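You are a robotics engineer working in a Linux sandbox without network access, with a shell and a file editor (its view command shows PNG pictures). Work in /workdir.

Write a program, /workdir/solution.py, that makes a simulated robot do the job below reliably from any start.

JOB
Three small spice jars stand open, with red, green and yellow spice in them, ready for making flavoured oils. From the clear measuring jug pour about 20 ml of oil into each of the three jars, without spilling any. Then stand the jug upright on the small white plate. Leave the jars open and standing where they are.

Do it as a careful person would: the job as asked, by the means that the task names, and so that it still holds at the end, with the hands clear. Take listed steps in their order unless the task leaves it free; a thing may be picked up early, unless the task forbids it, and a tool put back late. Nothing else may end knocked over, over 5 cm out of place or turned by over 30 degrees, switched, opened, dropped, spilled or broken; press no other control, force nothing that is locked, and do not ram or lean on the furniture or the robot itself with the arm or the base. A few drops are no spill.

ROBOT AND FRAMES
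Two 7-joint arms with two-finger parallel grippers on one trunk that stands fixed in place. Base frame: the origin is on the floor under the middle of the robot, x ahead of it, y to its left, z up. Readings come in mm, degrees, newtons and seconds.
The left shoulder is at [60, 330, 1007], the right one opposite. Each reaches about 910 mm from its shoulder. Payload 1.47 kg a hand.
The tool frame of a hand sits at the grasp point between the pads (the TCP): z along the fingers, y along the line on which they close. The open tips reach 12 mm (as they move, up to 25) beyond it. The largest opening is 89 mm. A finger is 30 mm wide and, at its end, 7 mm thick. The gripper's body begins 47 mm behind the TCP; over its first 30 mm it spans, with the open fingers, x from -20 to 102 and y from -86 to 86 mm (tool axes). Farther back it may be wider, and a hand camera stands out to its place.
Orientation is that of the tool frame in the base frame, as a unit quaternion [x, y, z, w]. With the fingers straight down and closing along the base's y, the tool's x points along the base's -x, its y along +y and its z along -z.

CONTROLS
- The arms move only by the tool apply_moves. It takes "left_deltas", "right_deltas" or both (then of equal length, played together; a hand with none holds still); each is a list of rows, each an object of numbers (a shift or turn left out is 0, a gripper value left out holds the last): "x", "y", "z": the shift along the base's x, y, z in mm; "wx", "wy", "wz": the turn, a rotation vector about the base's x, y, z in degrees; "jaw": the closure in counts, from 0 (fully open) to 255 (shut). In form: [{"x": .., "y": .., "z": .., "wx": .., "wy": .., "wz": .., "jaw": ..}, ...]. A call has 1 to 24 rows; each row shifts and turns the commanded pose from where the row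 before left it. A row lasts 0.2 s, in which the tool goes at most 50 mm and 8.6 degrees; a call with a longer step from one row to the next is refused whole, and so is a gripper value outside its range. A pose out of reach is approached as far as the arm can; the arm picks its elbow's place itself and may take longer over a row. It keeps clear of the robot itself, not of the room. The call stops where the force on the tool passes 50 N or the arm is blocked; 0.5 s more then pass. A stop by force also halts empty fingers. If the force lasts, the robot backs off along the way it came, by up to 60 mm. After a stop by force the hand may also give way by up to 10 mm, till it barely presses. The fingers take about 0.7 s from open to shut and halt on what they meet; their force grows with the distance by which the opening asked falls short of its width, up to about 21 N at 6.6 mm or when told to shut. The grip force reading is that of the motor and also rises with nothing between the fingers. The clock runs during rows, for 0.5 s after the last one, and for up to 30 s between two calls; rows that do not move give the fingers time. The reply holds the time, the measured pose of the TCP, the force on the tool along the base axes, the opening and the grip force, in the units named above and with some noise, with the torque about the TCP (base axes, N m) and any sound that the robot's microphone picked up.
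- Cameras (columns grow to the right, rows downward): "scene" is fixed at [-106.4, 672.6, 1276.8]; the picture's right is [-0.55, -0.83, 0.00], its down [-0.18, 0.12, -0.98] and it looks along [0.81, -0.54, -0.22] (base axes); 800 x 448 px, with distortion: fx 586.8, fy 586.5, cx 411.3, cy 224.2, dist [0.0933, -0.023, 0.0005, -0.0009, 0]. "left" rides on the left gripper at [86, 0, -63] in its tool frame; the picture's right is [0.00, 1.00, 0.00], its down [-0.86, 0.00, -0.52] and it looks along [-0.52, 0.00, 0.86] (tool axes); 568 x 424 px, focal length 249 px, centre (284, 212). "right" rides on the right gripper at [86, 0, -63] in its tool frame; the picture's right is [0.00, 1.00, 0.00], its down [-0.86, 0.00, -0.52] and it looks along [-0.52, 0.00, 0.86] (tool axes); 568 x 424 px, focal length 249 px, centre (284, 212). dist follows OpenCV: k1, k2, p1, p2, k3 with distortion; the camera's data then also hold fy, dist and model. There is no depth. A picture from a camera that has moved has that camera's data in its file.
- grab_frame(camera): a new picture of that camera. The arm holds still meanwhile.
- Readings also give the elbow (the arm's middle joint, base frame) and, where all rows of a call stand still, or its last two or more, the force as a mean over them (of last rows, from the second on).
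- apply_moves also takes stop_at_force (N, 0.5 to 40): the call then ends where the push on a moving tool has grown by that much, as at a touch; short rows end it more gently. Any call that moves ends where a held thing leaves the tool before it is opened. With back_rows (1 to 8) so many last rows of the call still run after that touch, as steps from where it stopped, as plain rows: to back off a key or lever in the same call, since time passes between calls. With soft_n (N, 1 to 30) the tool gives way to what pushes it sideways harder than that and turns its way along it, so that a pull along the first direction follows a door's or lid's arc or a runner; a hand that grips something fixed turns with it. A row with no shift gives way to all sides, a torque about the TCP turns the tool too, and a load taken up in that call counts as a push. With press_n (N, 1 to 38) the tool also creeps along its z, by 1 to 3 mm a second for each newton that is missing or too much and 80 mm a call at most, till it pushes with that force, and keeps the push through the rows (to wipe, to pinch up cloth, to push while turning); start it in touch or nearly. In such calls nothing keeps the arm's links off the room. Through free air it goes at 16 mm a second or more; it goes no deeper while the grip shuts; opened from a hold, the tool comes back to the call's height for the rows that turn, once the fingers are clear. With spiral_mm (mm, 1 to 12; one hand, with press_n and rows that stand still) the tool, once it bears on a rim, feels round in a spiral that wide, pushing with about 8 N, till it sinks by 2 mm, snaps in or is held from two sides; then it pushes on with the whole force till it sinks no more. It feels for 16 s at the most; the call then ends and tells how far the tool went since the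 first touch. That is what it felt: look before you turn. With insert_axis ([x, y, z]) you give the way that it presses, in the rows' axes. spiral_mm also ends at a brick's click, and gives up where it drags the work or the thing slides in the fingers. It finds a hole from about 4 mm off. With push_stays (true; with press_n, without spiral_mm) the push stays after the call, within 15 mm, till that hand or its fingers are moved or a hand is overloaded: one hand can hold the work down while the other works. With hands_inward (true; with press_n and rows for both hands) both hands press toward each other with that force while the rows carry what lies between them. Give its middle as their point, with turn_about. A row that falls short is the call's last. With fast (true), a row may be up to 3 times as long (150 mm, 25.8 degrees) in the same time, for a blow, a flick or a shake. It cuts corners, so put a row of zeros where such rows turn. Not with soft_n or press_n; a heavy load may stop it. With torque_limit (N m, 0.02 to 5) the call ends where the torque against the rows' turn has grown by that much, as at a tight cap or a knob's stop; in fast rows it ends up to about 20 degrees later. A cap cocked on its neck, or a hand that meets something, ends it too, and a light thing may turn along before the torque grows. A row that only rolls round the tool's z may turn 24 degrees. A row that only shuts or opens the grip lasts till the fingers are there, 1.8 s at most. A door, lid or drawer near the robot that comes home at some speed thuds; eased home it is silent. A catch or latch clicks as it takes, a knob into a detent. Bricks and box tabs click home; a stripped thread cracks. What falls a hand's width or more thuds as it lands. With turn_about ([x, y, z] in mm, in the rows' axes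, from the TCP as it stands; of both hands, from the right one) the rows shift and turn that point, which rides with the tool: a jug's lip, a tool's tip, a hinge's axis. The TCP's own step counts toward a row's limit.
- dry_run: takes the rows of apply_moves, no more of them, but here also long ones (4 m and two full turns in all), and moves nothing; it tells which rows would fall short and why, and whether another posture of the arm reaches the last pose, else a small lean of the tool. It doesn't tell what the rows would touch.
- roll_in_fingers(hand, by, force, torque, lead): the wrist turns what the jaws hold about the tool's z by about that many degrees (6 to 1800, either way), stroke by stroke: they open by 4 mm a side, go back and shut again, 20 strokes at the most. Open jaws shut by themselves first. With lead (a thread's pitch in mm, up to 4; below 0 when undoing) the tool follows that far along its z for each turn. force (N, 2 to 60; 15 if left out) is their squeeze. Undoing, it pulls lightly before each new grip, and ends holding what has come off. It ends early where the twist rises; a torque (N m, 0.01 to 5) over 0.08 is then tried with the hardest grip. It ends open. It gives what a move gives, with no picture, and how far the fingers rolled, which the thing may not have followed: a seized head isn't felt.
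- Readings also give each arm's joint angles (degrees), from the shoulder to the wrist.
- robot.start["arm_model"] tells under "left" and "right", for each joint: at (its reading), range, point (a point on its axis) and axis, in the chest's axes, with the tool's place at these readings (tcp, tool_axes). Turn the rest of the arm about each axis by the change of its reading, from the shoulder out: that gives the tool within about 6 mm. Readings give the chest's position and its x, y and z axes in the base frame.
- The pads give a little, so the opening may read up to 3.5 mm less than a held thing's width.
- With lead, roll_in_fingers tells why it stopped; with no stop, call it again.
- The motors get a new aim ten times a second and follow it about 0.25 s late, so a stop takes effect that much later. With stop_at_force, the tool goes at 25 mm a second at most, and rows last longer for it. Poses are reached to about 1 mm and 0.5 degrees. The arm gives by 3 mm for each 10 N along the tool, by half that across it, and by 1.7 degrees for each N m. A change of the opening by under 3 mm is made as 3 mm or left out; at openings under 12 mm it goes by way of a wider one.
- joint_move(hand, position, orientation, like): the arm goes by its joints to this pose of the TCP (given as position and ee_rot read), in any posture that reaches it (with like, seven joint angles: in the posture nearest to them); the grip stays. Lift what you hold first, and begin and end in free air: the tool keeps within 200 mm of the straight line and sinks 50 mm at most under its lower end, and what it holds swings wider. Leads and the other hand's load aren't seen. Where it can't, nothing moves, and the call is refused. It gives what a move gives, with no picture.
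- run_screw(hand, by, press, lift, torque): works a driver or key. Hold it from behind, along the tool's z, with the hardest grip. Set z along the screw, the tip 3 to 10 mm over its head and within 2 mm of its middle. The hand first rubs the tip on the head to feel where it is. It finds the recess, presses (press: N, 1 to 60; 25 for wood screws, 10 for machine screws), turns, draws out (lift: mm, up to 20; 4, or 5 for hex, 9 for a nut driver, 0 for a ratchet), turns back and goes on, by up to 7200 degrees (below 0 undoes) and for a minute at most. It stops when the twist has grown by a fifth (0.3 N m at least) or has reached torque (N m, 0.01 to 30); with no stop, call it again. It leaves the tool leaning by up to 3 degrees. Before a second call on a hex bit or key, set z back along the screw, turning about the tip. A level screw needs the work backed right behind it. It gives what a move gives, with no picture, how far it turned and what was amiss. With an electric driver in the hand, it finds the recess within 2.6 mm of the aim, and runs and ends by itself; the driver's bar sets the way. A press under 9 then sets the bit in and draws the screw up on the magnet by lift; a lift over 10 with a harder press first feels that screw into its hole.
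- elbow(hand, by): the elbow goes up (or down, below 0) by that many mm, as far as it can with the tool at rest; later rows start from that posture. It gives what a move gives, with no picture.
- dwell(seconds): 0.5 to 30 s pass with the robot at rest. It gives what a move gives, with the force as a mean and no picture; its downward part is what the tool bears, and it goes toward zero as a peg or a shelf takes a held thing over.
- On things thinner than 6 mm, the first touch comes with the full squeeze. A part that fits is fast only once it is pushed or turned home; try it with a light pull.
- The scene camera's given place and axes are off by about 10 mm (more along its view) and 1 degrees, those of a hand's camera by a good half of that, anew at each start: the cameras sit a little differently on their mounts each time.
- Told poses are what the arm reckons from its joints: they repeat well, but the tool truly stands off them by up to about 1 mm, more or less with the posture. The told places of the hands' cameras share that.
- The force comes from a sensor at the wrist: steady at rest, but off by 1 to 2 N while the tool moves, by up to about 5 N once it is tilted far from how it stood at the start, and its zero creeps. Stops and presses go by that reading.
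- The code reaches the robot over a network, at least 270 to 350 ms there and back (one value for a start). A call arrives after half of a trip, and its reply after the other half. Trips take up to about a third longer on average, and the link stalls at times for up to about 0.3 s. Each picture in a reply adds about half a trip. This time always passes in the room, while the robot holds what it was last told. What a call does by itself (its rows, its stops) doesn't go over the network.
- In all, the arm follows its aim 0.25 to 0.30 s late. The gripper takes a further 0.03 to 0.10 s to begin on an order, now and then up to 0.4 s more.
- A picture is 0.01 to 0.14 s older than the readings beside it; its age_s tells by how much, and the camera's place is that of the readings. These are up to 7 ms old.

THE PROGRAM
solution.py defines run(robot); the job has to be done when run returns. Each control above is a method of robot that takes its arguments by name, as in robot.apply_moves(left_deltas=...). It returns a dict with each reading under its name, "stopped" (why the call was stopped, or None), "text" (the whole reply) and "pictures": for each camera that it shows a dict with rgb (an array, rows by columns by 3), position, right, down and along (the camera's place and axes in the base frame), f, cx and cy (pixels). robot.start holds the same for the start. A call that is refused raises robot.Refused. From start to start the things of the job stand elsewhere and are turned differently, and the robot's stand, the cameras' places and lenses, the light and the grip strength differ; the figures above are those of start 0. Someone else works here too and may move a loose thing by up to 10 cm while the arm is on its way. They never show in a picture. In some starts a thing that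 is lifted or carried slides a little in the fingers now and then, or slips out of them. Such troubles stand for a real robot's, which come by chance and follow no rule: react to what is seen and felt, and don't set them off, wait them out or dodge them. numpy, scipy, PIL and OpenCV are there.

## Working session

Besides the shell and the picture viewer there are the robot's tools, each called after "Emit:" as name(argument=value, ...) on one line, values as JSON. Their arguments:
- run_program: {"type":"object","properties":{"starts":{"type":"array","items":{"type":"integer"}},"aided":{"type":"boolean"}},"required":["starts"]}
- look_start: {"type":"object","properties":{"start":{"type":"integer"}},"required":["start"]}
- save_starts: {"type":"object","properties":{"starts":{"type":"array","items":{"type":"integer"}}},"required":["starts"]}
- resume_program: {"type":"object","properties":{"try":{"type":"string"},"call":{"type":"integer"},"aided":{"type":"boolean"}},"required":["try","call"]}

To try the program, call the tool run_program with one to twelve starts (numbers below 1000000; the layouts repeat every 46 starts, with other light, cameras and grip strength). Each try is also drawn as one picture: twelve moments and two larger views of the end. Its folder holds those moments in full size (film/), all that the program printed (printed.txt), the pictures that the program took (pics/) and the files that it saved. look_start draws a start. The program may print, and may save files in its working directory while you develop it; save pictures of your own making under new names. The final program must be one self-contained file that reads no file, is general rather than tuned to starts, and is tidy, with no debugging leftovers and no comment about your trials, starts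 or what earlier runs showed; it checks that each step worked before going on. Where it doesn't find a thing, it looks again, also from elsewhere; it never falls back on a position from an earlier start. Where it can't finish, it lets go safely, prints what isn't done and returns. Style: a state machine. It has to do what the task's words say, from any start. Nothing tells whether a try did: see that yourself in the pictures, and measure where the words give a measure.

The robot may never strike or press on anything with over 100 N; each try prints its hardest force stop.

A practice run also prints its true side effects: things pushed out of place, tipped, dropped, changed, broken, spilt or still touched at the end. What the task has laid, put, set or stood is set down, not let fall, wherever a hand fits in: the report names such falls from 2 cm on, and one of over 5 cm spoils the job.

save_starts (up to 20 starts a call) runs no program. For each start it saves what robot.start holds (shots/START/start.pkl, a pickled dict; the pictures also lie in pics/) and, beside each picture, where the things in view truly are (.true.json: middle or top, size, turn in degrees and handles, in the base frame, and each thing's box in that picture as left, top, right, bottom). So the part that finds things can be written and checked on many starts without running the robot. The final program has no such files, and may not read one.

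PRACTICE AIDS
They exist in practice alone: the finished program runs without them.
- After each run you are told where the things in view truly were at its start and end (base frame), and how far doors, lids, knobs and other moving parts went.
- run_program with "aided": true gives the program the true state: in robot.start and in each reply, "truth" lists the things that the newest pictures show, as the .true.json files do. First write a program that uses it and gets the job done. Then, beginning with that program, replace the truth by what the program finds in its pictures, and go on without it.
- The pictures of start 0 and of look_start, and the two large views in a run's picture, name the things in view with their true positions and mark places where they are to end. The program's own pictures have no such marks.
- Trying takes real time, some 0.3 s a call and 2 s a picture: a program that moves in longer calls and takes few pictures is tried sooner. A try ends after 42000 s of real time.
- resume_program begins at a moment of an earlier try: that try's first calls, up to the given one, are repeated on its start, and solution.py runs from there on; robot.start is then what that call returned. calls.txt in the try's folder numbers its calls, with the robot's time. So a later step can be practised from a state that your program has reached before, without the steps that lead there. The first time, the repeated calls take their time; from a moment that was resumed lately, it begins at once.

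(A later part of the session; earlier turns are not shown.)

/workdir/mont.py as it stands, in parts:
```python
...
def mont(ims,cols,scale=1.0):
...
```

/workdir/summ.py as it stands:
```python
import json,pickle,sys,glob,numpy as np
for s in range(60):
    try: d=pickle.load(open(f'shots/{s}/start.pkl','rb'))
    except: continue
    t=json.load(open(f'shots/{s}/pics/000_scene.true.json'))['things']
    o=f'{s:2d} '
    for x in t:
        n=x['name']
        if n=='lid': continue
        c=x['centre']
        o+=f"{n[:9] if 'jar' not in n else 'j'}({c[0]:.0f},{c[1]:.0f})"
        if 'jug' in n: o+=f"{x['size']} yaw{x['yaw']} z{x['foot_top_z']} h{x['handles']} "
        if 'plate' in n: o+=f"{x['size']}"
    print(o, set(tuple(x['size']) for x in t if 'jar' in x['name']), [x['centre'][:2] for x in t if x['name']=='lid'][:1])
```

```bash
cd /workdir; cat dev/base.py dev/vis.py dev/e8.py; cat mont.py
```

```text
import numpy as np, cv2, pickle, time
from scipy.spatial.transform import Rotation as Rot

CAM_POS=np.array([86.,0,-63]); 
_a=np.array([-0.5175,0,0.8557]); _r=np.array([0,1.,0]); _d=np.cross(_a,_r)
CAM_ROT=np.c_[_r,_d,_a]
DOWN=np.diag([-1.,1,-1])
def unit(v): v=np.asarray(v,float); return v/np.linalg.norm(v)
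def rz(a): return Rot.from_euler('z',a,degrees=True).as_matrix()
def rv(ax,a): return Rot.from_rotvec(unit(ax)*np.radians(a)).as_matrix()
def look(eye,target,xdir):
    """tool pose so that the camera is at eye, looks at target, tool x roughly xdir"""
    a=unit(np.subtract(target,eye)); d=-np.asarray(xdir,float); d=unit(d-a*(a@d)); r=np.cross(d,a)
    R=np.c_[r,d,a]@CAM_ROT.T
    return np.asarray(eye,float)-R@CAM_POS,R
class Bot:
    def __init__(s,robot):
        s.r=robot; s.last=robot.start; s.log=[]
    def pose(s,h): return np.array(s.last[h+'_position'],float),Rot.from_quat(s.last[h+'_ee_rot']).as_matrix()
    def rows(s,h,p,R,v=40,w=8,jaw=None):
        p0,R0=s.pose(h); d=p-p0; r=Rot.from_matrix(R@R0.T).as_rotvec(degrees=True)
        n=int(max(1,np.ceil(np.linalg.norm(d)/v),np.ceil(np.linalg.norm(r)/w)))
        row=dict(zip(['x','y','z','wx','wy','wz'],map(float,np.r_[d,r]/n)))
        if jaw is not None: row['jaw']=jaw
        return [dict(row) for _ in range(n)]
    def play(s,h,rows,**kw):
        for i in range(0,len(rows),24):
            s.last=s.r.apply_moves(**{h+'_deltas':rows[i:i+24]},**kw)
            if s.last['stopped']: print('STOP',s.last['stopped']); break
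        return s.last
    def go(s,h,p,R,v=40,w=8,jaw=None,**kw):
        s.play(h,s.rows(h,np.asarray(p,float),R,v,w,jaw),**kw)
        p1,R1=s.pose(h); e=np.linalg.norm(p1-p); a=np.degrees(Rot.from_matrix(R@R1.T).magnitude())
        if e>4 or a>2: print('short',h,e,a)
        return s.last
    def jm(s,h,p,R,like=None):
        kw={} if like is None else dict(like=[float(x) for x in like])
        s.last=s.r.joint_move(hand=h,position=[float(x) for x in p],orientation=[float(x) for x in Rot.from_matrix(R).as_quat()],**kw)
        return s.last
    def pic(s,c,tag=''):
        o=s.r.grab_frame(camera=c); p=o['pictures'][c]
        s.log.append(dict(tag=tag,cam=c,pic=p,truth=o.get('truth'),read={k:v for k,v in s.last.items() if k not in('pictures','truth')},text=o['text']))
        return p
    def save(s): pickle.dump(s.log,open('log.pkl','wb'))
import numpy as np, cv2
from scipy.spatial.transform import Rotation as Rot
from scipy.optimize import least_squares
def told(p):
    R=np.c_[p['right'],p['down'],p['along']]; u,_,v=np.linalg.svd(R); return np.array(p['position'],float),u@v
def cam(p,c):
    o,R=told(p); return o+R@c[:3],R@Rot.from_rotvec(c[3:6]).as_matrix()
def proj(p,c,X):
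    o,R=cam(p,c); q=(np.asarray(X)-o)@R
    return np.stack([p['cx']+p['f']*q[...,0]/q[...,2],p['cy']+p['f']*q[...,1]/q[...,2]],-1)-0.5
def rays(p,c,uv):
    o,R=cam(p,c); uv=np.asarray(uv,float)+0.5
    d=np.stack([(uv[...,0]-p['cx'])/p['f'],(uv[...,1]-p['cy'])/p['f'],np.ones(uv.shape[:-1])],-1)@R.T
    return o,d
def onz(p,c,uv,z):
    o,d=rays(p,c,uv); return o+d*((z-o[2])/d[...,2])[...,None]
def ortho(p,c,z,x0,x1,y0,y1,res,img=None):
    X,Y=np.meshgrid(np.arange(x0,x1,res),np.arange(y0,y1,res),indexing='ij')
    P=np.stack([X,Y,np.full_like(X,z,dtype=float)],-1)
    o,R=cam(p,c); front=((P-o)@R[:,2])>10
    uv=proj(p,c,P).astype(np.float32); uv[~front]=-10
    return cv2.remap(p['rgb'] if img is None else img,uv[...,0],uv[...,1],cv2.INTER_LINEAR),uv
def calibrate(pics,z0=910.,it=2,verbose=True):
    c=np.zeros(6); z=z0
    sift=cv2.SIFT_create(3000); F=[]
    for p in pics:
        o,uv=ortho(p,c,z,300,1000,-500,600,1.25)
        k,d=sift.detectAndCompute(cv2.cvtColor(o,cv2.COLOR_RGB2GRAY),cv2.erode((o.sum(2)>0).astype(np.uint8),np.ones((9,9))))
        xy=np.array([[300+q.pt[1]*1.25,-500+q.pt[0]*1.25,z] for q in k]).reshape(-1,3)
        F.append((xy,proj(p,c,xy),d))
    M=[]; bf=cv2.BFMatcher()
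    for i in range(len(pics)):
        for j in range(i):
            if len(F[i][0])<5 or len(F[j][0])<5: continue
            m=[(a.queryIdx,a.trainIdx) for a,b in bf.knnMatch(F[i][2],F[j][2],k=2) if a.distance<0.75*b.distance]
            m=np.array([x for x in m if np.linalg.norm(F[i][0][x[0]]-F[j][0][x[1]])<40])
            if len(m)>10: M.append((i,j,F[i][1][m[:,0]],F[j][1][m[:,1]]))
    def res(x):
        return np.concatenate([(onz(pics[i],x,a,x[6])-onz(pics[j],x,b,x[6]))[:,:2].ravel() for i,j,a,b in M]+[x[:3]/10,x[3:6]/0.02])
    s=least_squares(res,np.r_[c,z],loss='soft_l1',x_scale=[1,1,1,.003,.003,.003,1])
    s=least_squares(res,s.x,loss='cauchy',f_scale=0.7,x_scale=[1,1,1,.003,.003,.003,1])
    if verbose: print([(i,j,len(a)) for i,j,a,b in M],s.x[:3].round(2),np.degrees(s.x[3:6]).round(2),s.x[6].round(2),np.median(abs(s.fun)))
    return s.x
def run(robot):
    b=Bot(robot); KK={h:Arm(robot.start,h) for h in HANDS}; rng=np.random.default_rng(0)
    def space(h):
        o=OTHER[h]; c,r=KK[o].balls(np.radians(b.last[o+'_joint angles']),HAND_BALLS)
        return Space(KK[h],HAND_BALLS,lambda P:np.minimum(np.maximum(P[...,2]-1060,250-P[...,0]),np.maximum(740-P[...,0],np.minimum(P[...,2]-1190,860-P[...,0]))),np.c_[c[0],r])
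    def mv(h,T,tag):
        q=np.radians(b.last[h+'_joint angles'])
        for det in (1,2,3):
            W=space(h).ways(q,[T],rng,detours=det)
            if W: break
        else: print('no way',h,tag,T[:3,3]); return
        w=min(W,key=lambda w:0.3*w.length+KK[h].strain(w.posture))
        for P in w.poses: b.go(h,P[:3,3],P[:3,:3],jaw=175)
        if tag: b.pic(h,tag)
    home={h:looking([400,s*400,1360],[500,s*380,910],[1,0,0]) for h,s in zip(HANDS,(1,-1))}
    mv('right',home['right'],'s'); mv('left',home['left'],'s')
    for h,s in (('right',-1),('left',1)):
        for e,t,hd in [([720,330,1330],[720,150,910],[1,-.3,0]),([660,30,1340],[700,30,910],[1,-.7,0]),([400,60,1310],[560,-20,910],[.6,-1,0])]:
            m=np.array([1,s,1]); mv(h,looking(e*m,t*m,hd*m),'s')
        if h=='right': mv(h,home[h],'')
    T=[t for l in b.log for t in l['truth'] if 'jug' in t['name']][-1]; c=np.array(T['centre']); c[2]=910
    hd=unit(c-[60,330,910]); sd=np.cross([0,0,1],hd)
    for off,y in ((hd*70,0),(-hd*40+sd*70,35),(-hd*40-sd*70,-35)):
        hh=rz(y)@hd; mv('left',looking(c+off+[0,0,340],c+[0,0,70]-hh*55,hh),'j')
    b.save()
import cv2,numpy as np,sys
def mont(ims,cols,scale=1.0):
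    ims=[cv2.resize(i,None,fx=scale,fy=scale,interpolation=cv2.INTER_AREA if scale<1 else cv2.INTER_CUBIC) for i in ims]
    h=max(i.shape[0] for i in ims); w=max(i.shape[1] for i in ims)
    rows=(len(ims)+cols-1)//cols
    o=np.zeros((rows*h,cols*w,3),np.uint8)
    for k,i in enumerate(ims):
        if i.ndim==2: i=cv2.cvtColor(i,cv2.COLOR_GRAY2BGR)
        o[k//cols*h:k//cols*h+i.shape[0],k%cols*w:k%cols*w+i.shape[1]]=i
    return o
def plot(series,path,size=(1200,500),dots=False):
    W,H=size; im=np.full((H,W,3),255,np.uint8)
    xs=np.concatenate([s[0] for s in series]); ys=np.concatenate([s[1] for s in series])
    x0,x1,y0,y1=xs.min(),xs.max(),ys.min(),ys.max()
    f=lambda x,y:np.c_[60+(np.asarray(x)-x0)/(x1-x0)*(W-80),H-30-(np.asarray(y)-y0)/(y1-y0)*(H-50)].astype(np.int32)
    for y in np.linspace(y0,y1,9):
        p=f([x0,x1],[y,y]); cv2.line(im,tuple(p[0]),tuple(p[1]),(220,220,220)); cv2.putText(im,'%.3g'%y,(2,p[0,1]),0,.4,(0,0,0))
    for x in np.linspace(x0,x1,11):
        p=f([x,x],[y0,y1]); cv2.line(im,tuple(p[0]),tuple(p[1]),(220,220,220)); cv2.putText(im,'%.4g'%x,(p[0,0]-10,H-10),0,.4,(0,0,0))
    C=[(200,0,0),(0,0,220),(0,150,0),(0,0,0),(200,0,200),(0,170,220),(170,170,0),(120,120,120)]
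    for k,s in enumerate(series):
        p=f(*s[:2])
        if dots:
            for q in p: cv2.circle(im,tuple(q),2,C[k%8],-1)
        else: cv2.polylines(im,[p],False,C[k%8],1,cv2.LINE_AA)
    cv2.imwrite(path,im)
```

```bash
cd /workdir; cat dev/e4c.py dev/e4.py dev/e5.py; python summ.py | head -70; ls runs runs/018_start4
```

```text
def thing(T,n): return [t for t in T if n in t['name']]
pp=np.radians(30); sg=-1
tz=np.array([0,sg*np.cos(pp),-np.sin(pp)]); tx=np.array([0,sg*np.sin(pp),np.cos(pp)])
Rg=rv([0,1,0],1.5)@np.c_[tx,np.cross(tz,tx),tz]; pg=np.array([96.5,0,88.])-13*tz
tip=np.array([-71,0,145.]); jar=np.array([664,57,1010.]); yaw=80
def pose(th,tp):
    RJ=rz(yaw)@rv([0,1,0],-th); return tp+RJ@(pg-tip),RJ@Rg
def rep(b,tag,sec=1.0):
    o=b.r.dwell(seconds=sec); b.last=o; p=b.pic('right',tag); t=thing(b.log[-1]['truth'],'jug')
    P,R=b.pose('left'); RJ=R@Rg.T; O=P-RJ@pg
    print(tag,o['time'],o['left_mean force'][2],o['left_grip_width'],'exp',(O+RJ@[16,0,72.5]).round(1),(O+RJ@[96,0,80]).round(1),np.degrees(np.arccos(min(1,RJ[2,2]))).round(2),t and [t[0][k] for k in ('centre','handles','yaw','tilt')])
def run(robot):
    b=Bot(robot); T=robot.start['truth']; K=Kin(robot.start,'left')
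    jug=thing(T,'jug')[0]
    Rj=rz(jug['yaw']); oj=np.array(jug['centre'])-16*Rj[:,0]; oj[2]=910
    p=oj+Rj@pg; R=Rj@Rg
    for eye,t,x in [([480,-60,1230],[600,0,910],[-1,0,0]),([520,-150,1200],[640,30,910],[-1,-0.4,0]),([570,-10,1170],[664,57,980],[-1,0.5,0])]:
        b.go('right',*look(eye,t,x)); b.pic('right','cal')
    b.go('right',*look([570,-130,1230],[664,57,1020],[-1,0,0]))
    b.jm('right',*look([620,-70,1160],[664,57,1020],[0,0,1])); b.pic('right','cal'); print(b.last['right_joint angles'])
    q,ok=K.ik(p-R[:,2]*60+[0,0,120],R,np.radians([-10, -39.4, 10, 168.2, 3.3, -11.2, 20.1])); t0=b.last['time']
    b.jm('left',p-R[:,2]*60+[0,0,120],R,np.degrees(q)); print(ok,np.degrees(q).round(1),b.last['left_joint angles'],b.last['time']-t0)
    b.go('left',p-R[:,2]*60,R,jaw=175); q,ok=K.ik(p-R[:,2]*60,R,q); print(b.last['left_grip_width'],b.last['left_joint angles'],np.degrees(q).round(1))
    b.go('left',p,R,v=15); rep(b,'pre')
    b.play('left',[{'jaw':255}]); rep(b,'grip')
    b.go('left',p+[0,0,30],R,v=8); rep(b,'lift')
    b.go('left',p+[0,0,140],R,v=20); rep(b,'lift2')
    b.go('left',*pose(0,jar+[0,0,185]),v=20,w=4); rep(b,'over')
    for th,h in [(20,160),(40,115),(55,70),(62,30),(66,12)]:
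        b.go('left',*pose(th,jar+[0,0,h]),v=15,w=3); rep(b,'t%d'%th)
    P,R=b.pose('left'); ta=[float(x) for x in jar+[0,0,12]-P]; ax=-rz(yaw)[:,1]
    for th in np.arange(66.4,74,0.4):
        P,R=b.pose('left'); ta=[float(x) for x in jar+[0,0,12]-P]
        b.play('left',[dict(zip(['wx','wy','wz'],map(float,ax*0.4)))],turn_about=ta); b.pic('right','q%.1f'%th); rep(b,'t%.1f'%th,0.5)
    for i in range(8): rep(b,'hold',2)
    b.go('left',*pose(66,jar+[0,0,12]),v=15,w=3); rep(b,'back')
    for th,h in [(55,70),(40,115),(20,160),(0,185)]:
        b.go('left',*pose(th,jar+[0,0,h]),v=15,w=3)
    rep(b,'end')
    b.save()
def run(robot):
    b=Bot(robot); side=rz(yaw)[:,1]*45
    def tilt():
        p=b.pic('left','own'); R=np.c_[p['right'],p['down'],p['along']]@CAM_ROT.T@Rg.T; return round(np.degrees(np.arccos(R[2,2])),2), round(np.degrees(np.arccos((b.pose('left')[1]@Rg.T)[2,2])),2)
    b.go('left',*pose(66,jar+side+[0,0,20]),v=15,w=3)
    b.go('left',*pose(TH,jar+side+[0,0,20]),v=15,w=1); t0=b.last['time']
    for i in range(12):
        b.last=robot.dwell(seconds=1.5); b.pic('right','%.1f'%(b.last['time']-t0))
    print(tilt(),[l['read']['left_mean force'][2] for l in b.log])
    b.save()
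 0 measuring(491,285)[173.0, 120.0, 145.0] yaw-51.0 z[910.0, 1055.0] h[[541.0, 222.0, 990.0]] j(531,72)j(509,-31)j(676,-182)side plat(816,332)[200.0, 197.0, 20.0] {(43.0, 43.0, 100.0)} [[470.0, -350.0]]
 1 measuring(433,241)[173.0, 120.0, 145.0] yaw-35.0 z[910.0, 1055.0] h[[499.0, 195.0, 990.0]] j(596,-99)j(378,61)j(670,-216)side plat(850,288)[200.0, 197.0, 20.0] {(43.0, 43.0, 100.0)} [[420.0, -400.0]]
 2 measuring(493,220)[173.0, 120.0, 145.0] yaw-71.0 z[910.0, 1055.0] h[[519.0, 144.0, 990.0]] j(498,77)j(644,-173)j(688,-57)side plat(729,249)[200.0, 197.0, 20.0] {(43.0, 43.0, 100.0)} [[420.0, -400.0]]
 3 measuring(462,349)[173.0, 120.0, 145.0] yaw-2.0 z[910.0, 1055.0] h[[542.0, 346.0, 990.0]] j(766,32)j(495,209)j(678,-144)side plat(899,370)[200.0, 197.0, 20.0] {(43.0, 43.0, 100.0)} [[470.0, -350.0]]
 4 measuring(468,340)[173.0, 120.0, 145.0] yaw152.0 z[910.0, 1055.0] h[[397.0, 377.0, 990.0]] j(601,86)j(733,147)j(716,-72)side plat(768,311)[200.0, 197.0, 20.0]j(762,-267) {(43.0, 43.0, 100.0), (156.0, 111.0, 118.0)} [[470.0, -400.0]]
 5 measuring(584,393)[173.0, 120.0, 145.0] yaw2.0 z[910.0, 1055.0] h[[664.0, 396.0, 990.0]] j(391,318)j(756,94)j(632,90)side plat(816,386)[200.0, 197.0, 20.0] {(43.0, 43.0, 100.0)} []
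 6 measuring(594,271)[173.0, 120.0, 145.0] yaw-118.0 z[910.0, 1055.0] h[[556.0, 200.0, 990.0]] j(441,169)j(587,-133)j(667,-255)side plat(835,181)[200.0, 197.0, 20.0] {(43.0, 43.0, 100.0)} [[470.0, -400.0]]
 7 measuring(559,371)[173.0, 120.0, 145.0] yaw115.0 z[910.0, 1055.0] h[[525.0, 444.0, 990.0]] j(490,171)j(664,57)j(773,-42)side plat(821,362)[200.0, 197.0, 20.0] {(43.0, 43.0, 100.0)} []
 8 measuring(385,21)[173.0, 120.0, 145.0] yaw-89.0 z[910.0, 1055.0] h[[386.0, -59.0, 990.0]] j(413,-168)j(597,49)j(367,-312)side plat(695,253)[200.0, 197.0, 20.0] {(43.0, 43.0, 100.0)} []
 9 measuring(560,386)[173.0, 120.0, 145.0] yaw138.0 z[910.0, 1055.0] h[[500.0, 439.0, 990.0]] j(558,155)j(417,64)j(487,-129)side plat(811,378)[200.0, 197.0, 20.0] {(43.0, 43.0, 100.0)} []
10 measuring(556,386)[173.0, 120.0, 145.0] yaw-41.0 z[910.0, 1055.0] h[[617.0, 334.0, 990.0]] j(656,231)j(514,-232)j(675,-144)side plat(842,293)[200.0, 197.0, 20.0] {(43.0, 43.0, 100.0)} [[470.0, -350.0]]
11 measuring(525,346)[173.0, 120.0, 145.0] yaw-141.0 z[910.0, 1055.0] h[[462.0, 295.0, 990.0]] j(470,196)j(449,120)j(690,-122)side plat(795,335)[200.0, 197.0, 20.0] {(43.0, 43.0, 100.0)} []
12 measuring(487,258)[173.0, 120.0, 145.0] yaw95.0 z[910.0, 1055.0] h[[480.0, 338.0, 990.0]] j(773,-12)j(637,-55)j(476,-338)side plat(806,185)[200.0, 197.0, 20.0] {(43.0, 43.0, 100.0)} [[470.0, -400.0]]
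13 measuring(635,77)[173.0, 120.0, 145.0] yaw115.0 z[910.0, 1055.0] h[[600.0, 150.0, 990.0]] j(687,-68)j(791,-49)j(512,-213)side plat(874,322)[200.0, 197.0, 20.0] {(43.0, 43.0, 100.0)} [[520.0, -400.0]]
14 measuring(438,342)[173.0, 120.0, 145.0] yaw-92.0 z[910.0, 1055.0] h[[435.0, 262.0, 990.0]] j(517,108)j(448,-2)j(645,58)side plat(831,297)[200.0, 197.0, 20.0] {(43.0, 43.0, 100.0)} [[470.0, -400.0]]
15 measuring(481,240)[173.0, 120.0, 145.0] yaw32.0 z[910.0, 1055.0] h[[549.0, 283.0, 990.0]] j(725,-32)j(472,-218)j(685,-296)side plat(773,255)[200.0, 197.0, 20.0] {(43.0, 43.0, 100.0)} [[470.0, -450.0]]
16 measuring(417,262)[173.0, 120.0, 145.0] yaw-87.0 z[910.0, 1055.0] h[[422.0, 182.0, 990.0]] j(375,129)j(463,12)j(385,-230)side plat(757,317)[200.0, 197.0, 20.0]j(622,-401) {(43.0, 43.0, 100.0), (156.0, 111.0, 118.0)} [[420.0, -350.0]]
17 measuring(484,191)[173.0, 120.0, 145.0] yaw-42.0 z[910.0, 1055.0] h[[544.0, 138.0, 990.0]] j(514,-47)j(674,-253)j(607,-142)side plat(761,146)[200.0, 197.0, 20.0]j(716,-501) {(43.0, 43.0, 100.0), (156.0, 111.0, 118.0)} [[470.0, -450.0]]
18 measuring(522,354)[173.0, 120.0, 145.0] yaw14.0 z[910.0, 1055.0] h[[600.0, 373.0, 990.0]] j(611,182)j(405,-90)j(445,79)side plat(799,278)[200.0, 197.0, 20.0] {(43.0, 43.0, 100.0)} []
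19 measuring(538,333)[173.0, 120.0, 145.0] yaw112.0 z[910.0, 1055.0] h[[508.0, 408.0, 990.0]] j(445,-15)j(509,-208)j(718,-218)side plat(759,232)[200.0, 197.0, 20.0] {(43.0, 43.0, 100.0)} [[470.0, -400.0]]
20 measuring(502,261)[173.0, 120.0, 145.0] yaw1.0 z[910.0, 1055.0] h[[583.0, 263.0, 990.0]] j(388,101)j(655,-155)j(374,-277)side plat(631,13)[200.0, 197.0, 20.0] {(43.0, 43.0, 100.0)} [[420.0, -400.0]]
21 measuring(477,285)[173.0, 120.0, 145.0] yaw98.0 z[910.0, 1055.0] h[[466.0, 365.0, 990.0]] j(424,-170)j(664,-149)j(573,-162)side plat(779,225)[200.0, 197.0, 20.0] {(43.0, 43.0, 100.0)} [[470.0, -400.0]]
22 measuring(473,352)[173.0, 120.0, 145.0] yaw-4.0 z[910.0, 1055.0] h[[553.0, 347.0, 990.0]] j(399,182)j(467,210)j(707,-22)side plat(776,336)[200.0, 197.0, 20.0]j(762,-284) {(43.0, 43.0, 100.0), (156.0, 111.0, 118.0)} [[470.0, -400.0]]
23 measuring(454,323)[173.0, 120.0, 145.0] yaw-169.0 z[910.0, 1055.0] h[[375.0, 309.0, 990.0]] j(500,-17)j(445,-268)j(522,-264)side plat(769,248)[200.0, 197.0, 20.0]j(647,-451) {(43.0, 43.0, 100.0), (156.0, 111.0, 118.0)} [[470.0, -400.0]]
24 measuring(464,129)[173.0, 120.0, 145.0] yaw122.0 z[910.0, 1055.0] h[[422.0, 198.0, 990.0]] j(751,167)j(761,-12)j(498,-169)side plat(765,343)[200.0, 197.0, 20.0] {(43.0, 43.0, 100.0)} []
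25 measuring(554,331)[173.0, 120.0, 145.0] yaw3.0 z[910.0, 1055.0] h[[634.0, 335.0, 990.0]] j(674,-13)j(516,50)j(445,-279)side plat(849,343)[200.0, 197.0, 20.0] {(43.0, 43.0, 100.0)} [[470.0, -400.0]]
26 measuring(445,255)[173.0, 120.0, 145.0] yaw7.0 z[910.0, 1055.0] h[[525.0, 265.0, 990.0]] j(612,317)j(656,77)j(483,-102)side plat(859,303)[200.0, 197.0, 20.0] {(43.0, 43.0, 100.0)} [[470.0, -400.0]]
27 measuring(492,316)[173.0, 120.0, 145.0] yaw-90.0 z[910.0, 1055.0] h[[492.0, 236.0, 990.0]] j(428,110)j(513,107)j(578,-316)side plat(838,195)[200.0, 197.0, 20.0] {(43.0, 43.0, 100.0)} []
28 measuring(520,136)[173.0, 120.0, 145.0] yaw-47.0 z[910.0, 1055.0] h[[575.0, 78.0, 990.0]] j(839,-100)j(515,-91)j(597,-359)side plat(908,209)[200.0, 197.0, 20.0] {(43.0, 43.0, 100.0)} [[520.0, -400.0]]
30 measuring(455,358)[173.0, 120.0, 145.0] yaw151.0 z[910.0, 1055.0] h[[385.0, 398.0, 990.0]] j(451,98)j(590,-39)j(386,-9)side plat(812,273)[200.0, 197.0, 20.0] {(43.0, 43.0, 100.0)} [[420.0, -350.0]]
31 measuring(525,2)[173.0, 120.0, 145.0] yaw-6.0 z[910.0, 1055.0] h[[605.0, -7.0, 990.0]] j(449,-187)j(659,-229)j(761,-319)side plat(893,79)[200.0, 197.0, 20.0] {(43.0, 43.0, 100.0)} [[470.0, -450.0]]
32 measuring(487,254)[173.0, 120.0, 145.0] yaw74.0 z[910.0, 1055.0] h[[509.0, 332.0, 990.0]] j(688,300)j(817,-40)j(714,-52)side plat(947,244)[200.0, 197.0, 20.0] {(43.0, 43.0, 100.0)} [[520.0, -400.0]]
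33 measuring(455,87)[173.0, 120.0, 145.0] yaw-40.0 z[910.0, 1055.0] h[[516.0, 35.0, 990.0]] j(537,-94)j(428,-91)j(510,-221)side plat(811,308)[200.0, 197.0, 20.0] {(43.0, 43.0, 100.0)} [[470.0, -350.0]]
34 measuring(493,194)[173.0, 120.0, 145.0] yaw175.0 z[910.0, 1055.0] h[[413.0, 201.0, 990.0]] j(640,41)j(810,92)j(472,-214)side plat(818,252)[200.0, 197.0, 20.0] {(43.0, 43.0, 100.0)} []
35 measuring(459,233)[173.0, 120.0, 145.0] yaw82.0 z[910.0, 1055.0] h[[469.0, 313.0, 990.0]] j(602,62)j(690,48)j(656,-32)side plat(739,274)[200.0, 197.0, 20.0]j(686,-401) {(43.0, 43.0, 100.0), (156.0, 111.0, 118.0)} [[470.0, -350.0]]
37 measuring(487,203)[173.0, 120.0, 145.0] yaw-167.0 z[910.0, 1055.0] h[[408.0, 185.0, 990.0]] j(411,-62)j(710,-155)j(687,9)side plat(704,215)[200.0, 197.0, 20.0] {(43.0, 43.0, 100.0)} []
38 measuring(548,285)[173.0, 120.0, 145.0] yaw100.0 z[910.0, 1055.0] h[[534.0, 364.0, 990.0]] j(429,309)j(684,91)j(472,75)side plat(768,298)[200.0, 197.0, 20.0] {(43.0, 43.0, 100.0)} []
39 measuring(482,150)[173.0, 120.0, 145.0] yaw-70.0 z[910.0, 1055.0] h[[510.0, 75.0, 990.0]] j(638,67)j(428,10)j(436,-342)side plat(704,224)[200.0, 197.0, 20.0] {(43.0, 43.0, 100.0)} []
40 measuring(452,254)[173.0, 120.0, 145.0] yaw-31.0 z[910.0, 1055.0] h[[521.0, 212.0, 990.0]] j(653,151)j(559,-145)j(601,-325)side plat(815,300)[200.0, 197.0, 20.0] {(43.0, 43.0, 100.0)} [[470.0, -400.0]]
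41 measuring(605,382)[173.0, 120.0, 145.0] yaw99.0 z[910.0, 1055.0] h[[592.0, 462.0, 990.0]] j(551,93)j(441,-143)j(730,-106)side plat(817,333)[200.0, 197.0, 20.0] {(43.0, 43.0, 100.0)} []
42 measuring(620,336)[173.0, 120.0, 145.0] yaw-165.0 z[910.0, 1055.0] h[[543.0, 315.0, 990.0]] j(582,-22)j(621,-274)j(487,-18)side plat(706,127)[200.0, 197.0, 20.0] {(43.0, 43.0, 100.0)} [[470.0, -400.0]]
43 measuring(484,342)[173.0, 120.0, 145.0] yaw104.0 z[910.0, 1055.0] h[[465.0, 421.0, 990.0]] j(602,-37)j(407,121)j(624,-223)side plat(827,288)[200.0, 197.0, 20.0] {(43.0, 43.0, 100.0)} []
44 measuring(556,416)[173.0, 120.0, 145.0] yaw88.0 z[910.0, 1055.0] h[[558.0, 497.0, 990.0]] j(411,275)j(433,72)j(587,-124)side plat(768,353)[200.0, 197.0, 20.0] {(43.0, 43.0, 100.0)} []
45 measuring(351,117)[173.0, 120.0, 145.0] yaw10.0 z[910.0, 1055.0] h[[431.0, 131.0, 990.0]] j(517,-144)j(621,-162)j(387,-342)side plat(797,85)[200.0, 197.0, 20.0] {(43.0, 43.0, 100.0)} []
46 measuring(490,285)[173.0, 120.0, 145.0] yaw-51.0 z[910.0, 1055.0] h[[541.0, 222.0, 990.0]] j(531,72)j(509,-31)j(676,-182)side plat(816,332)[200.0, 197.0, 20.0] {(43.0, 43.0, 100.0)} [[470.0, -350.0]]
47 measuring(433,241)[173.0, 120.0, 145.0] yaw-35.0 z[910.0, 1055.0] h[[499.0, 195.0, 990.0]] j(596,-99)j(378,61)j(670,-216)side plat(850,288)[200.0, 197.0, 20.0] {(43.0, 43.0, 100.0)} [[420.0, -400.0]]
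48 measuring(493,220)[173.0, 120.0, 145.0] yaw-71.0 z[910.0, 1055.0] h[[519.0, 144.0, 990.0]] j(498,77)j(644,-173)j(688,-57)side plat(729,249)[200.0, 197.0, 20.0] {(43.0, 43.0, 100.0)} [[420.0, -400.0]]
49 measuring(462,349)[173.0, 120.0, 145.0] yaw-2.0 z[910.0, 1055.0] h[[542.0, 346.0, 990.0]] j(766,32)j(495,209)j(678,-144)side plat(899,370)[200.0, 197.0, 20.0] {(43.0, 43.0, 100.0)} [[470.0, -350.0]]
50 measuring(468,340)[173.0, 120.0, 145.0] yaw152.0 z[910.0, 1055.0] h[[397.0, 377.0, 990.0]] j(601,86)j(733,147)j(716,-72)side plat(768,311)[200.0, 197.0, 20.0] {(43.0, 43.0, 100.0)} [[470.0, -400.0]]
51 measuring(584,393)[173.0, 120.0, 145.0] yaw2.0 z[910.0, 1055.0] h[[664.0, 396.0, 990.0]] j(391,318)j(756,94)j(632,90)side plat(816,386)[200.0, 197.0, 20.0] {(43.0, 43.0, 100.0)} []
52 measuring(594,271)[173.0, 120.0, 145.0] yaw-118.0 z[910.0, 1055.0] h[[556.0, 200.0, 990.0]] j(441,169)j(587,-133)j(667,-255)side plat(835,181)[200.0, 197.0, 20.0] {(43.0, 43.0, 100.0)} [[470.0, -400.0]]
53 measuring(559,371)[173.0, 120.0, 145.0] yaw115.0 z[910.0, 1055.0] h[[525.0, 444.0, 990.0]] j(490,171)j(664,57)j(773,-42)side plat(821,362)[200.0, 197.0, 20.0] {(43.0, 43.0, 100.0)} [[470.0, -350.0]]
54 measuring(385,21)[173.0, 120.0, 145.0] yaw-89.0 z[910.0, 1055.0] h[[386.0, -59.0, 990.0]] j(413,-168)j(597,49)j(367,-312)side plat(695,253)[200.0, 197.0, 20.0] {(43.0, 43.0, 100.0)} [[420.0, -400.0]]
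55 measuring(560,386)[173.0, 120.0, 145.0] yaw138.0 z[910.0, 1055.0] h[[500.0, 439.0, 990.0]] j(558,155)j(417,64)j(487,-129)side plat(811,378)[200.0, 197.0, 20.0] {(43.0, 43.0, 100.0)} []
56 measuring(556,386)[173.0, 120.0, 145.0] yaw-41.0 z[910.0, 1055.0] h[[617.0, 334.0, 990.0]] j(656,231)j(514,-232)j(675,-144)side plat(842,293)[200.0, 197.0, 20.0] {(43.0, 43.0, 100.0)} [[470.0, -350.0]]
57 measuring(525,346)[173.0, 120.0, 145.0] yaw-141.0 z[910.0, 1055.0] h[[462.0, 295.0, 990.0]] j(470,196)j(449,120)j(690,-122)side plat(795,335)[200.0, 197.0, 20.0] {(43.0, 43.0, 100.0)} [[470.0, -350.0]]
58 measuring(487,258)[173.0, 120.0, 145.0] yaw95.0 z[910.0, 1055.0] h[[480.0, 338.0, 990.0]] j(773,-12)j(637,-55)j(476,-338)side plat(806,185)[200.0, 197.0, 20.0] {(43.0, 43.0, 100.0)} [[470.0, -400.0]]
59 measuring(635,77)[173.0, 120.0, 145.0] yaw115.0 z[910.0, 1055.0] h[[600.0, 150.0, 990.0]] j(687,-68)j(791,-49)j(512,-213)side plat(874,322)[200.0, 197.0, 20.0] {(43.0, 43.0, 100.0)} []
runs:
004_start0
005_start7
006_start0
006_start7
007_start7
008_start7
009_start7
010_start7
011_start7
012_start7
013_start7
014_start7
015_start7
016_start7
017_start7
018_start34
018_start4

runs/018_start4:
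calls.txt
film
film.png
log.pkl
pics
printed.txt
solution.py
```

```bash
cd /workdir; cat > t3.py <<'E'
import pickle,cv2,sys
from mont import mont
L=pickle.load(open(sys.argv[1]+'/log.pkl','rb'))
cv2.imwrite('v/a.png',mont([l['pic']['rgb'][...,::-1] for l in L],4,0.8))
E
python t3.py runs/018_start4
```

```text
(no output)
```

View /workdir/v/a.png

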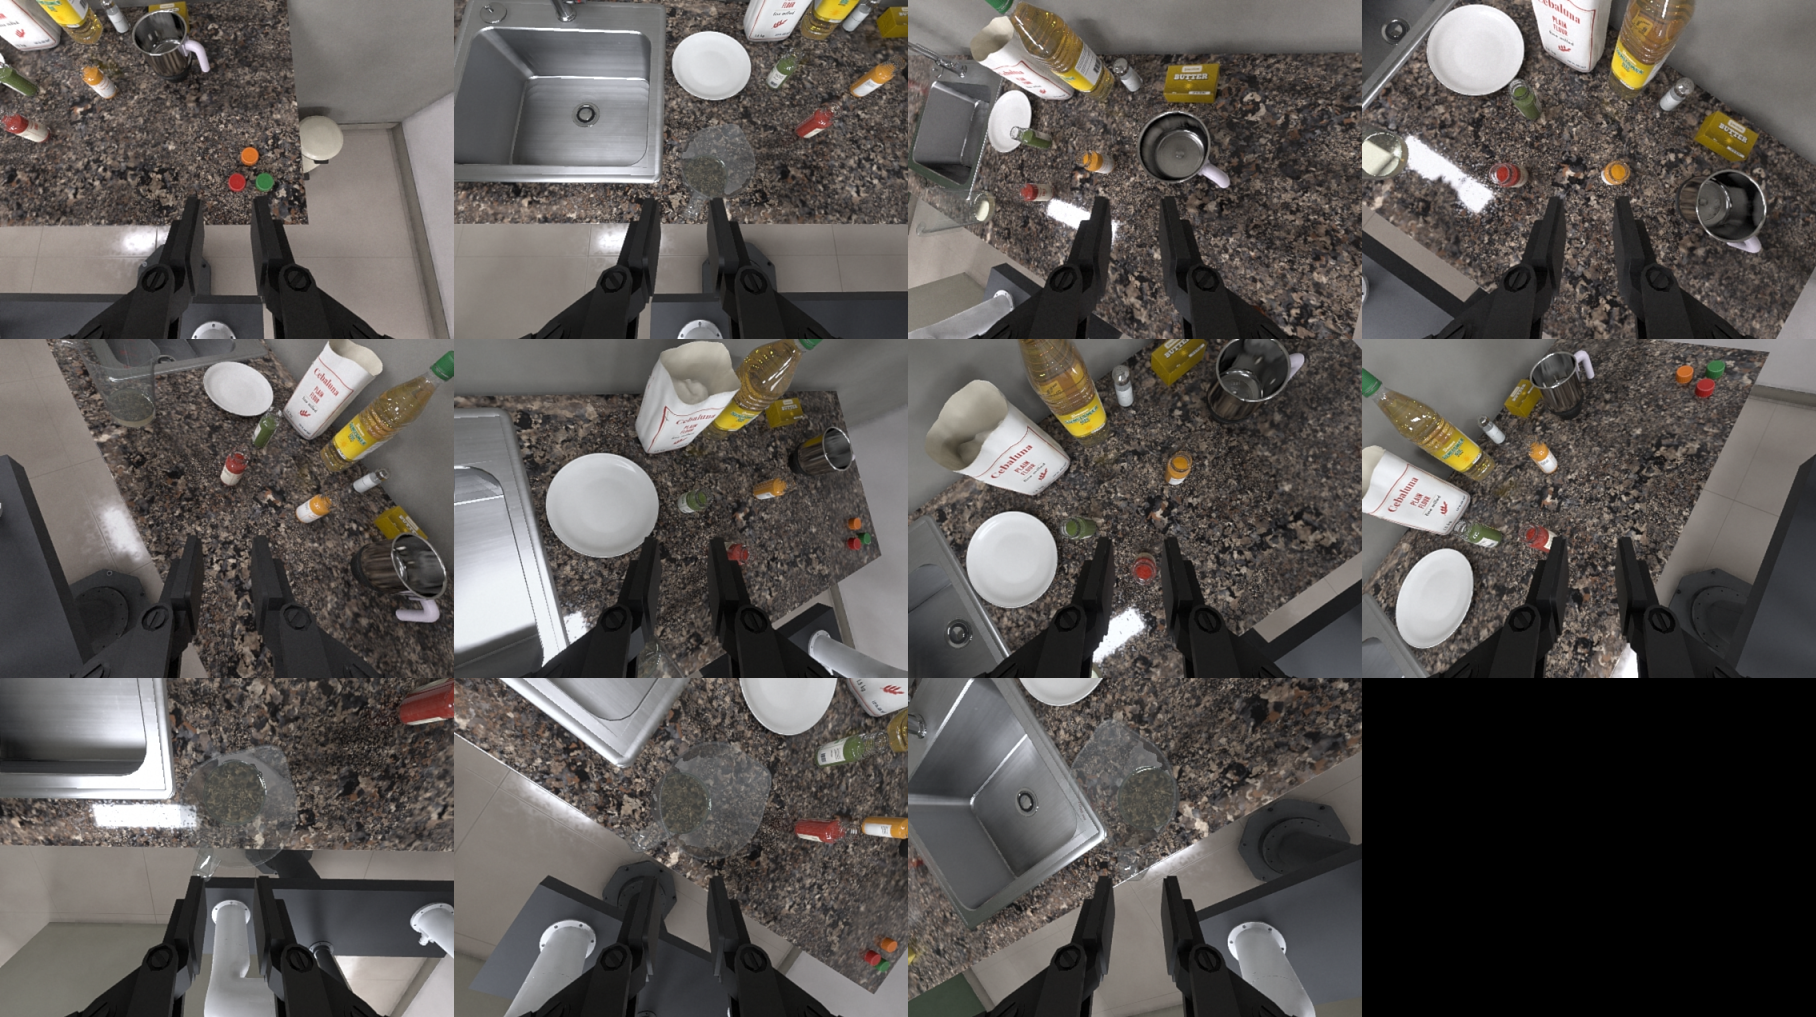

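```bash
cd /workdir; cat > t4.py <<'E'
import pickle,cv2,sys,numpy as np
from mont import mont
L=pickle.load(open('runs/007_start7/log.pkl','rb'))
print([l['tag'] for l in L])
S=[l for l in L if l['tag'] in('lift2','t55','t62','t68.0','t69.6','t70.4','t72.0','t73.6')]
ims=[l['pic']['rgb'][...,::-1][40:280,130:430] for l in S]
L=pickle.load(open('runs/009_start7/log.pkl','rb'))
cv2.imwrite('v/a.png',mont(ims,4,1.6))
cv2.imwrite('v/b.png',mont([L[-1]['pic']['rgb'][...,::-1],L[0]['pic']['rgb'][...,::-1]],2,1.6))
E
python t4.py
```

```text
['cal', 'cal', 'cal', 'cal', 'pre', 'grip', 'lift', 'lift2', 'over', 't20', 't40', 't55', 't62', 't66', 'q66.4', 't66.4', 'q66.8', 't66.8', 'q67.2', 't67.2', 'q67.6', 't67.6', 'q68.0', 't68.0', 'q68.4', 't68.4', 'q68.8', 't68.8', 'q69.2', 't69.2', 'q69.6', 't69.6', 'q70.0', 't70.0', 'q70.4', 't70.4', 'q70.8', 't70.8', 'q71.2', 't71.2', 'q71.6', 't71.6', 'q72.0', 't72.0', 'q72.4', 't72.4', 'q72.8', 't72.8', 'q73.2', 't73.2', 'q73.6', 't73.6', 'hold', 'hold', 'hold', 'hold', 'hold', 'hold', 'hold', 'hold', 'back', 'end']
```

View /workdir/v/a.png

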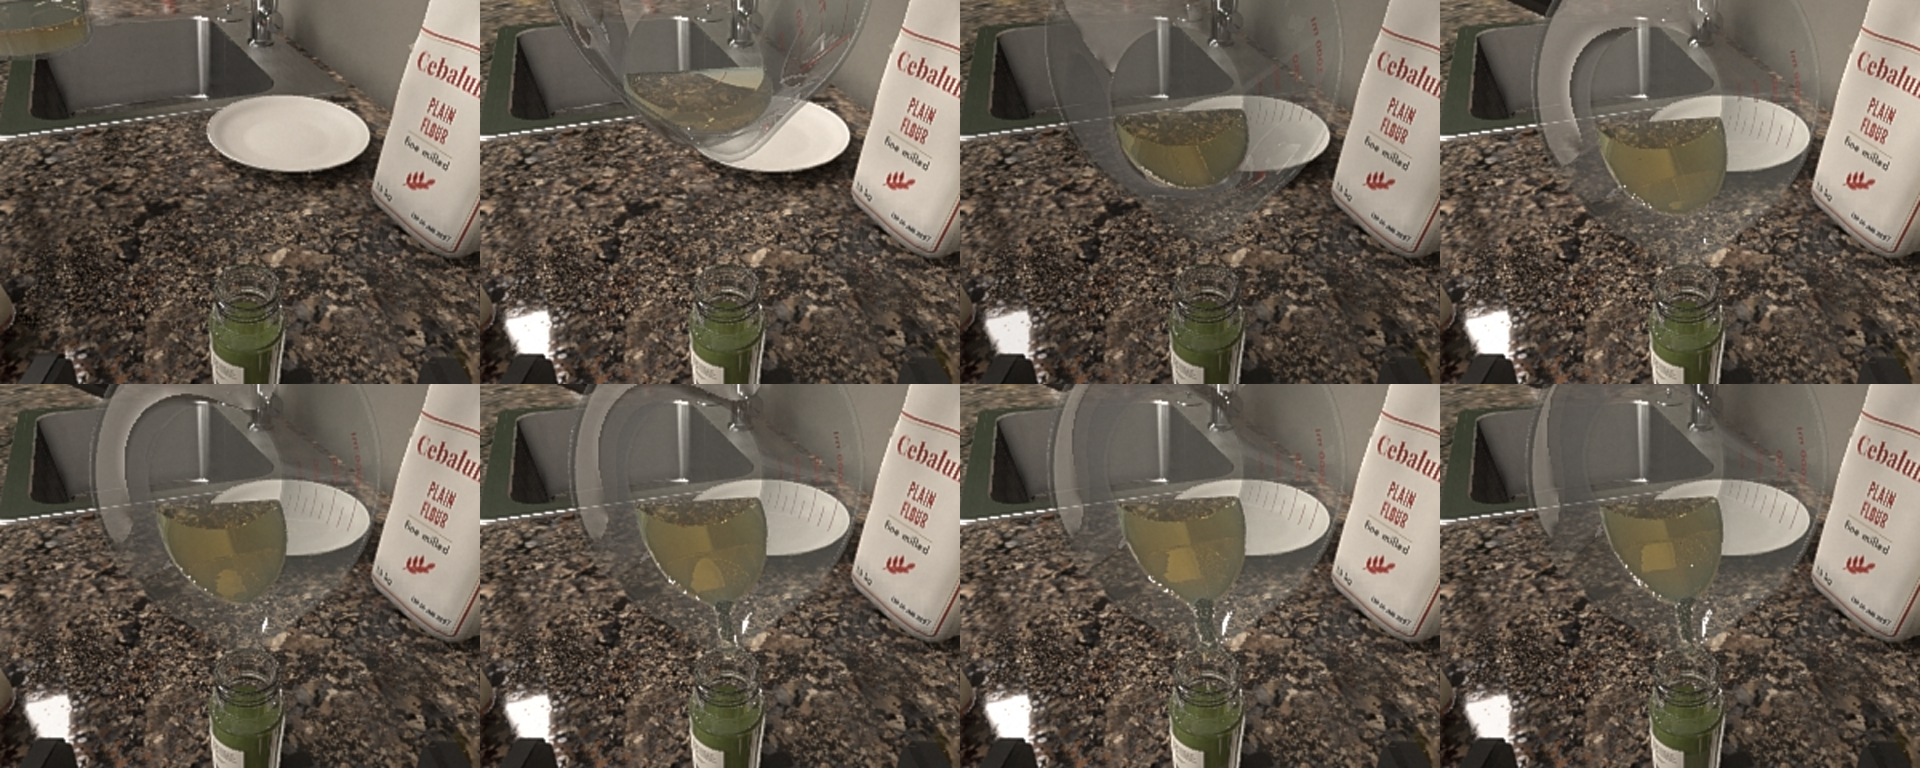

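View /workdir/v/b.png

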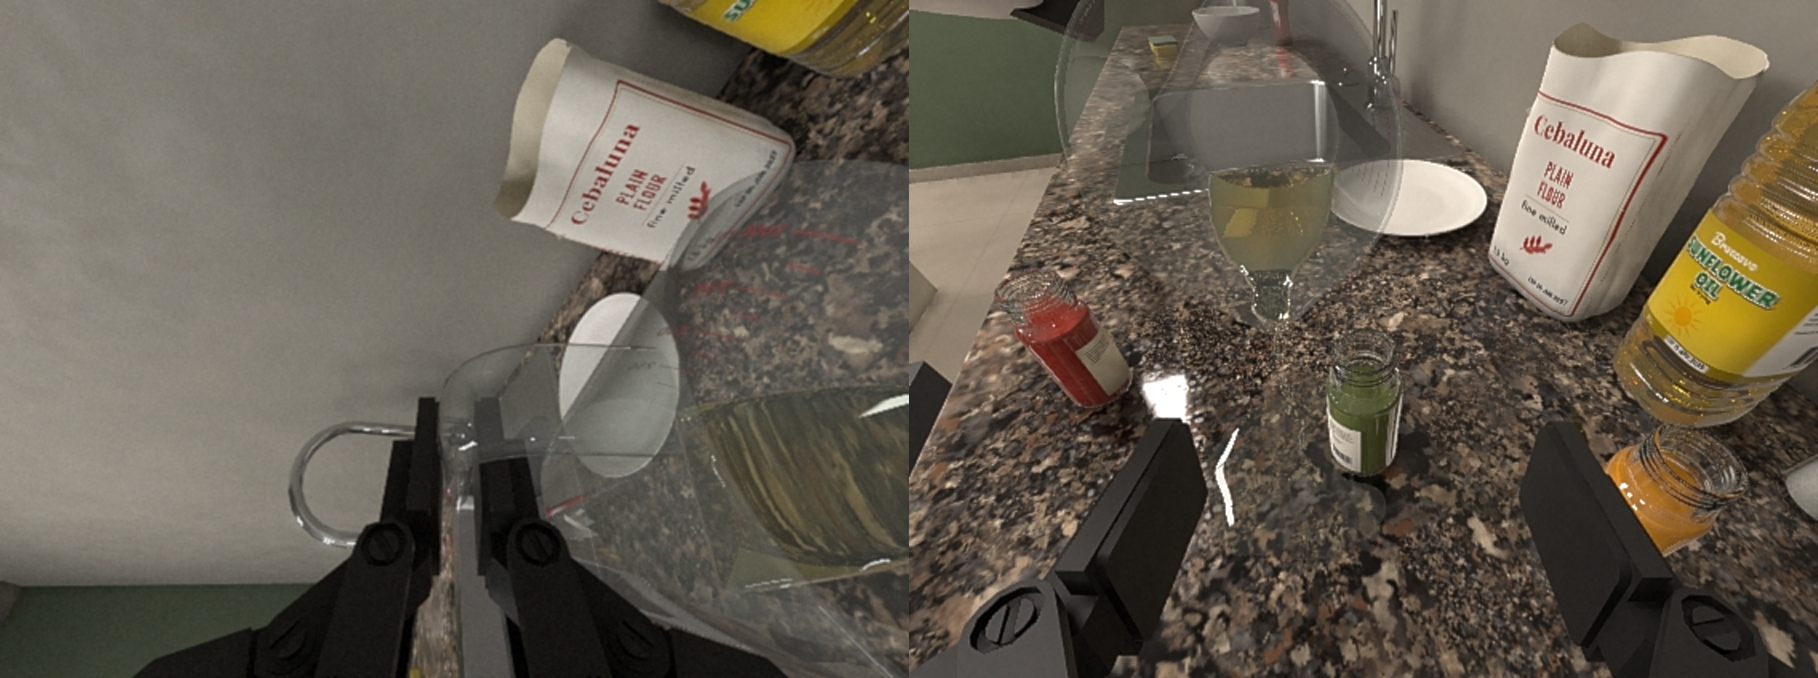

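```bash
cd /workdir
python - <<'E'
s=open('dev/e8.py').read()
s=s.replace("[500,s*380,910]","[470,s*370,910]")
s=s.replace("[([720,330,1330],[720,150,910],[1,-.3,0]),([660,30,1340],[700,30,910],[1,-.7,0]),([400,60,1310],[560,-20,910],[.6,-1,0])]","[([700,380,1340],[690,310,910],[.5,-1,0]),([660,40,1340],[700,40,910],[1,-.5,0]),([540,70,1340],[540,0,910],[0,-1,0]),([400,120,1340],[470,100,910],[1,-.3,0])]")
s=s.replace("for off,y in ((hd*70,0),(-hd*40+sd*70,35),(-hd*40-sd*70,-35)):","for off,y in ((np.array([-100,0,0]),0),(np.array([-20,90,0]),0),(np.array([60,0,0]),0),(np.array([-20,-90,0]),0)):")
s=s.replace("c+off+[0,0,340],c+[0,0,70]-hh*55","c+off+[0,0,340],c+[0,0,110]-hh*75")
open('dev/e8.py','w').write(s)
E
cat src/p0* src/p1* src/p2* dev/base.py dev/e8.py | sed 's/^def unit(v): v=.*//' > solution.py
```

```text
(no output)
```

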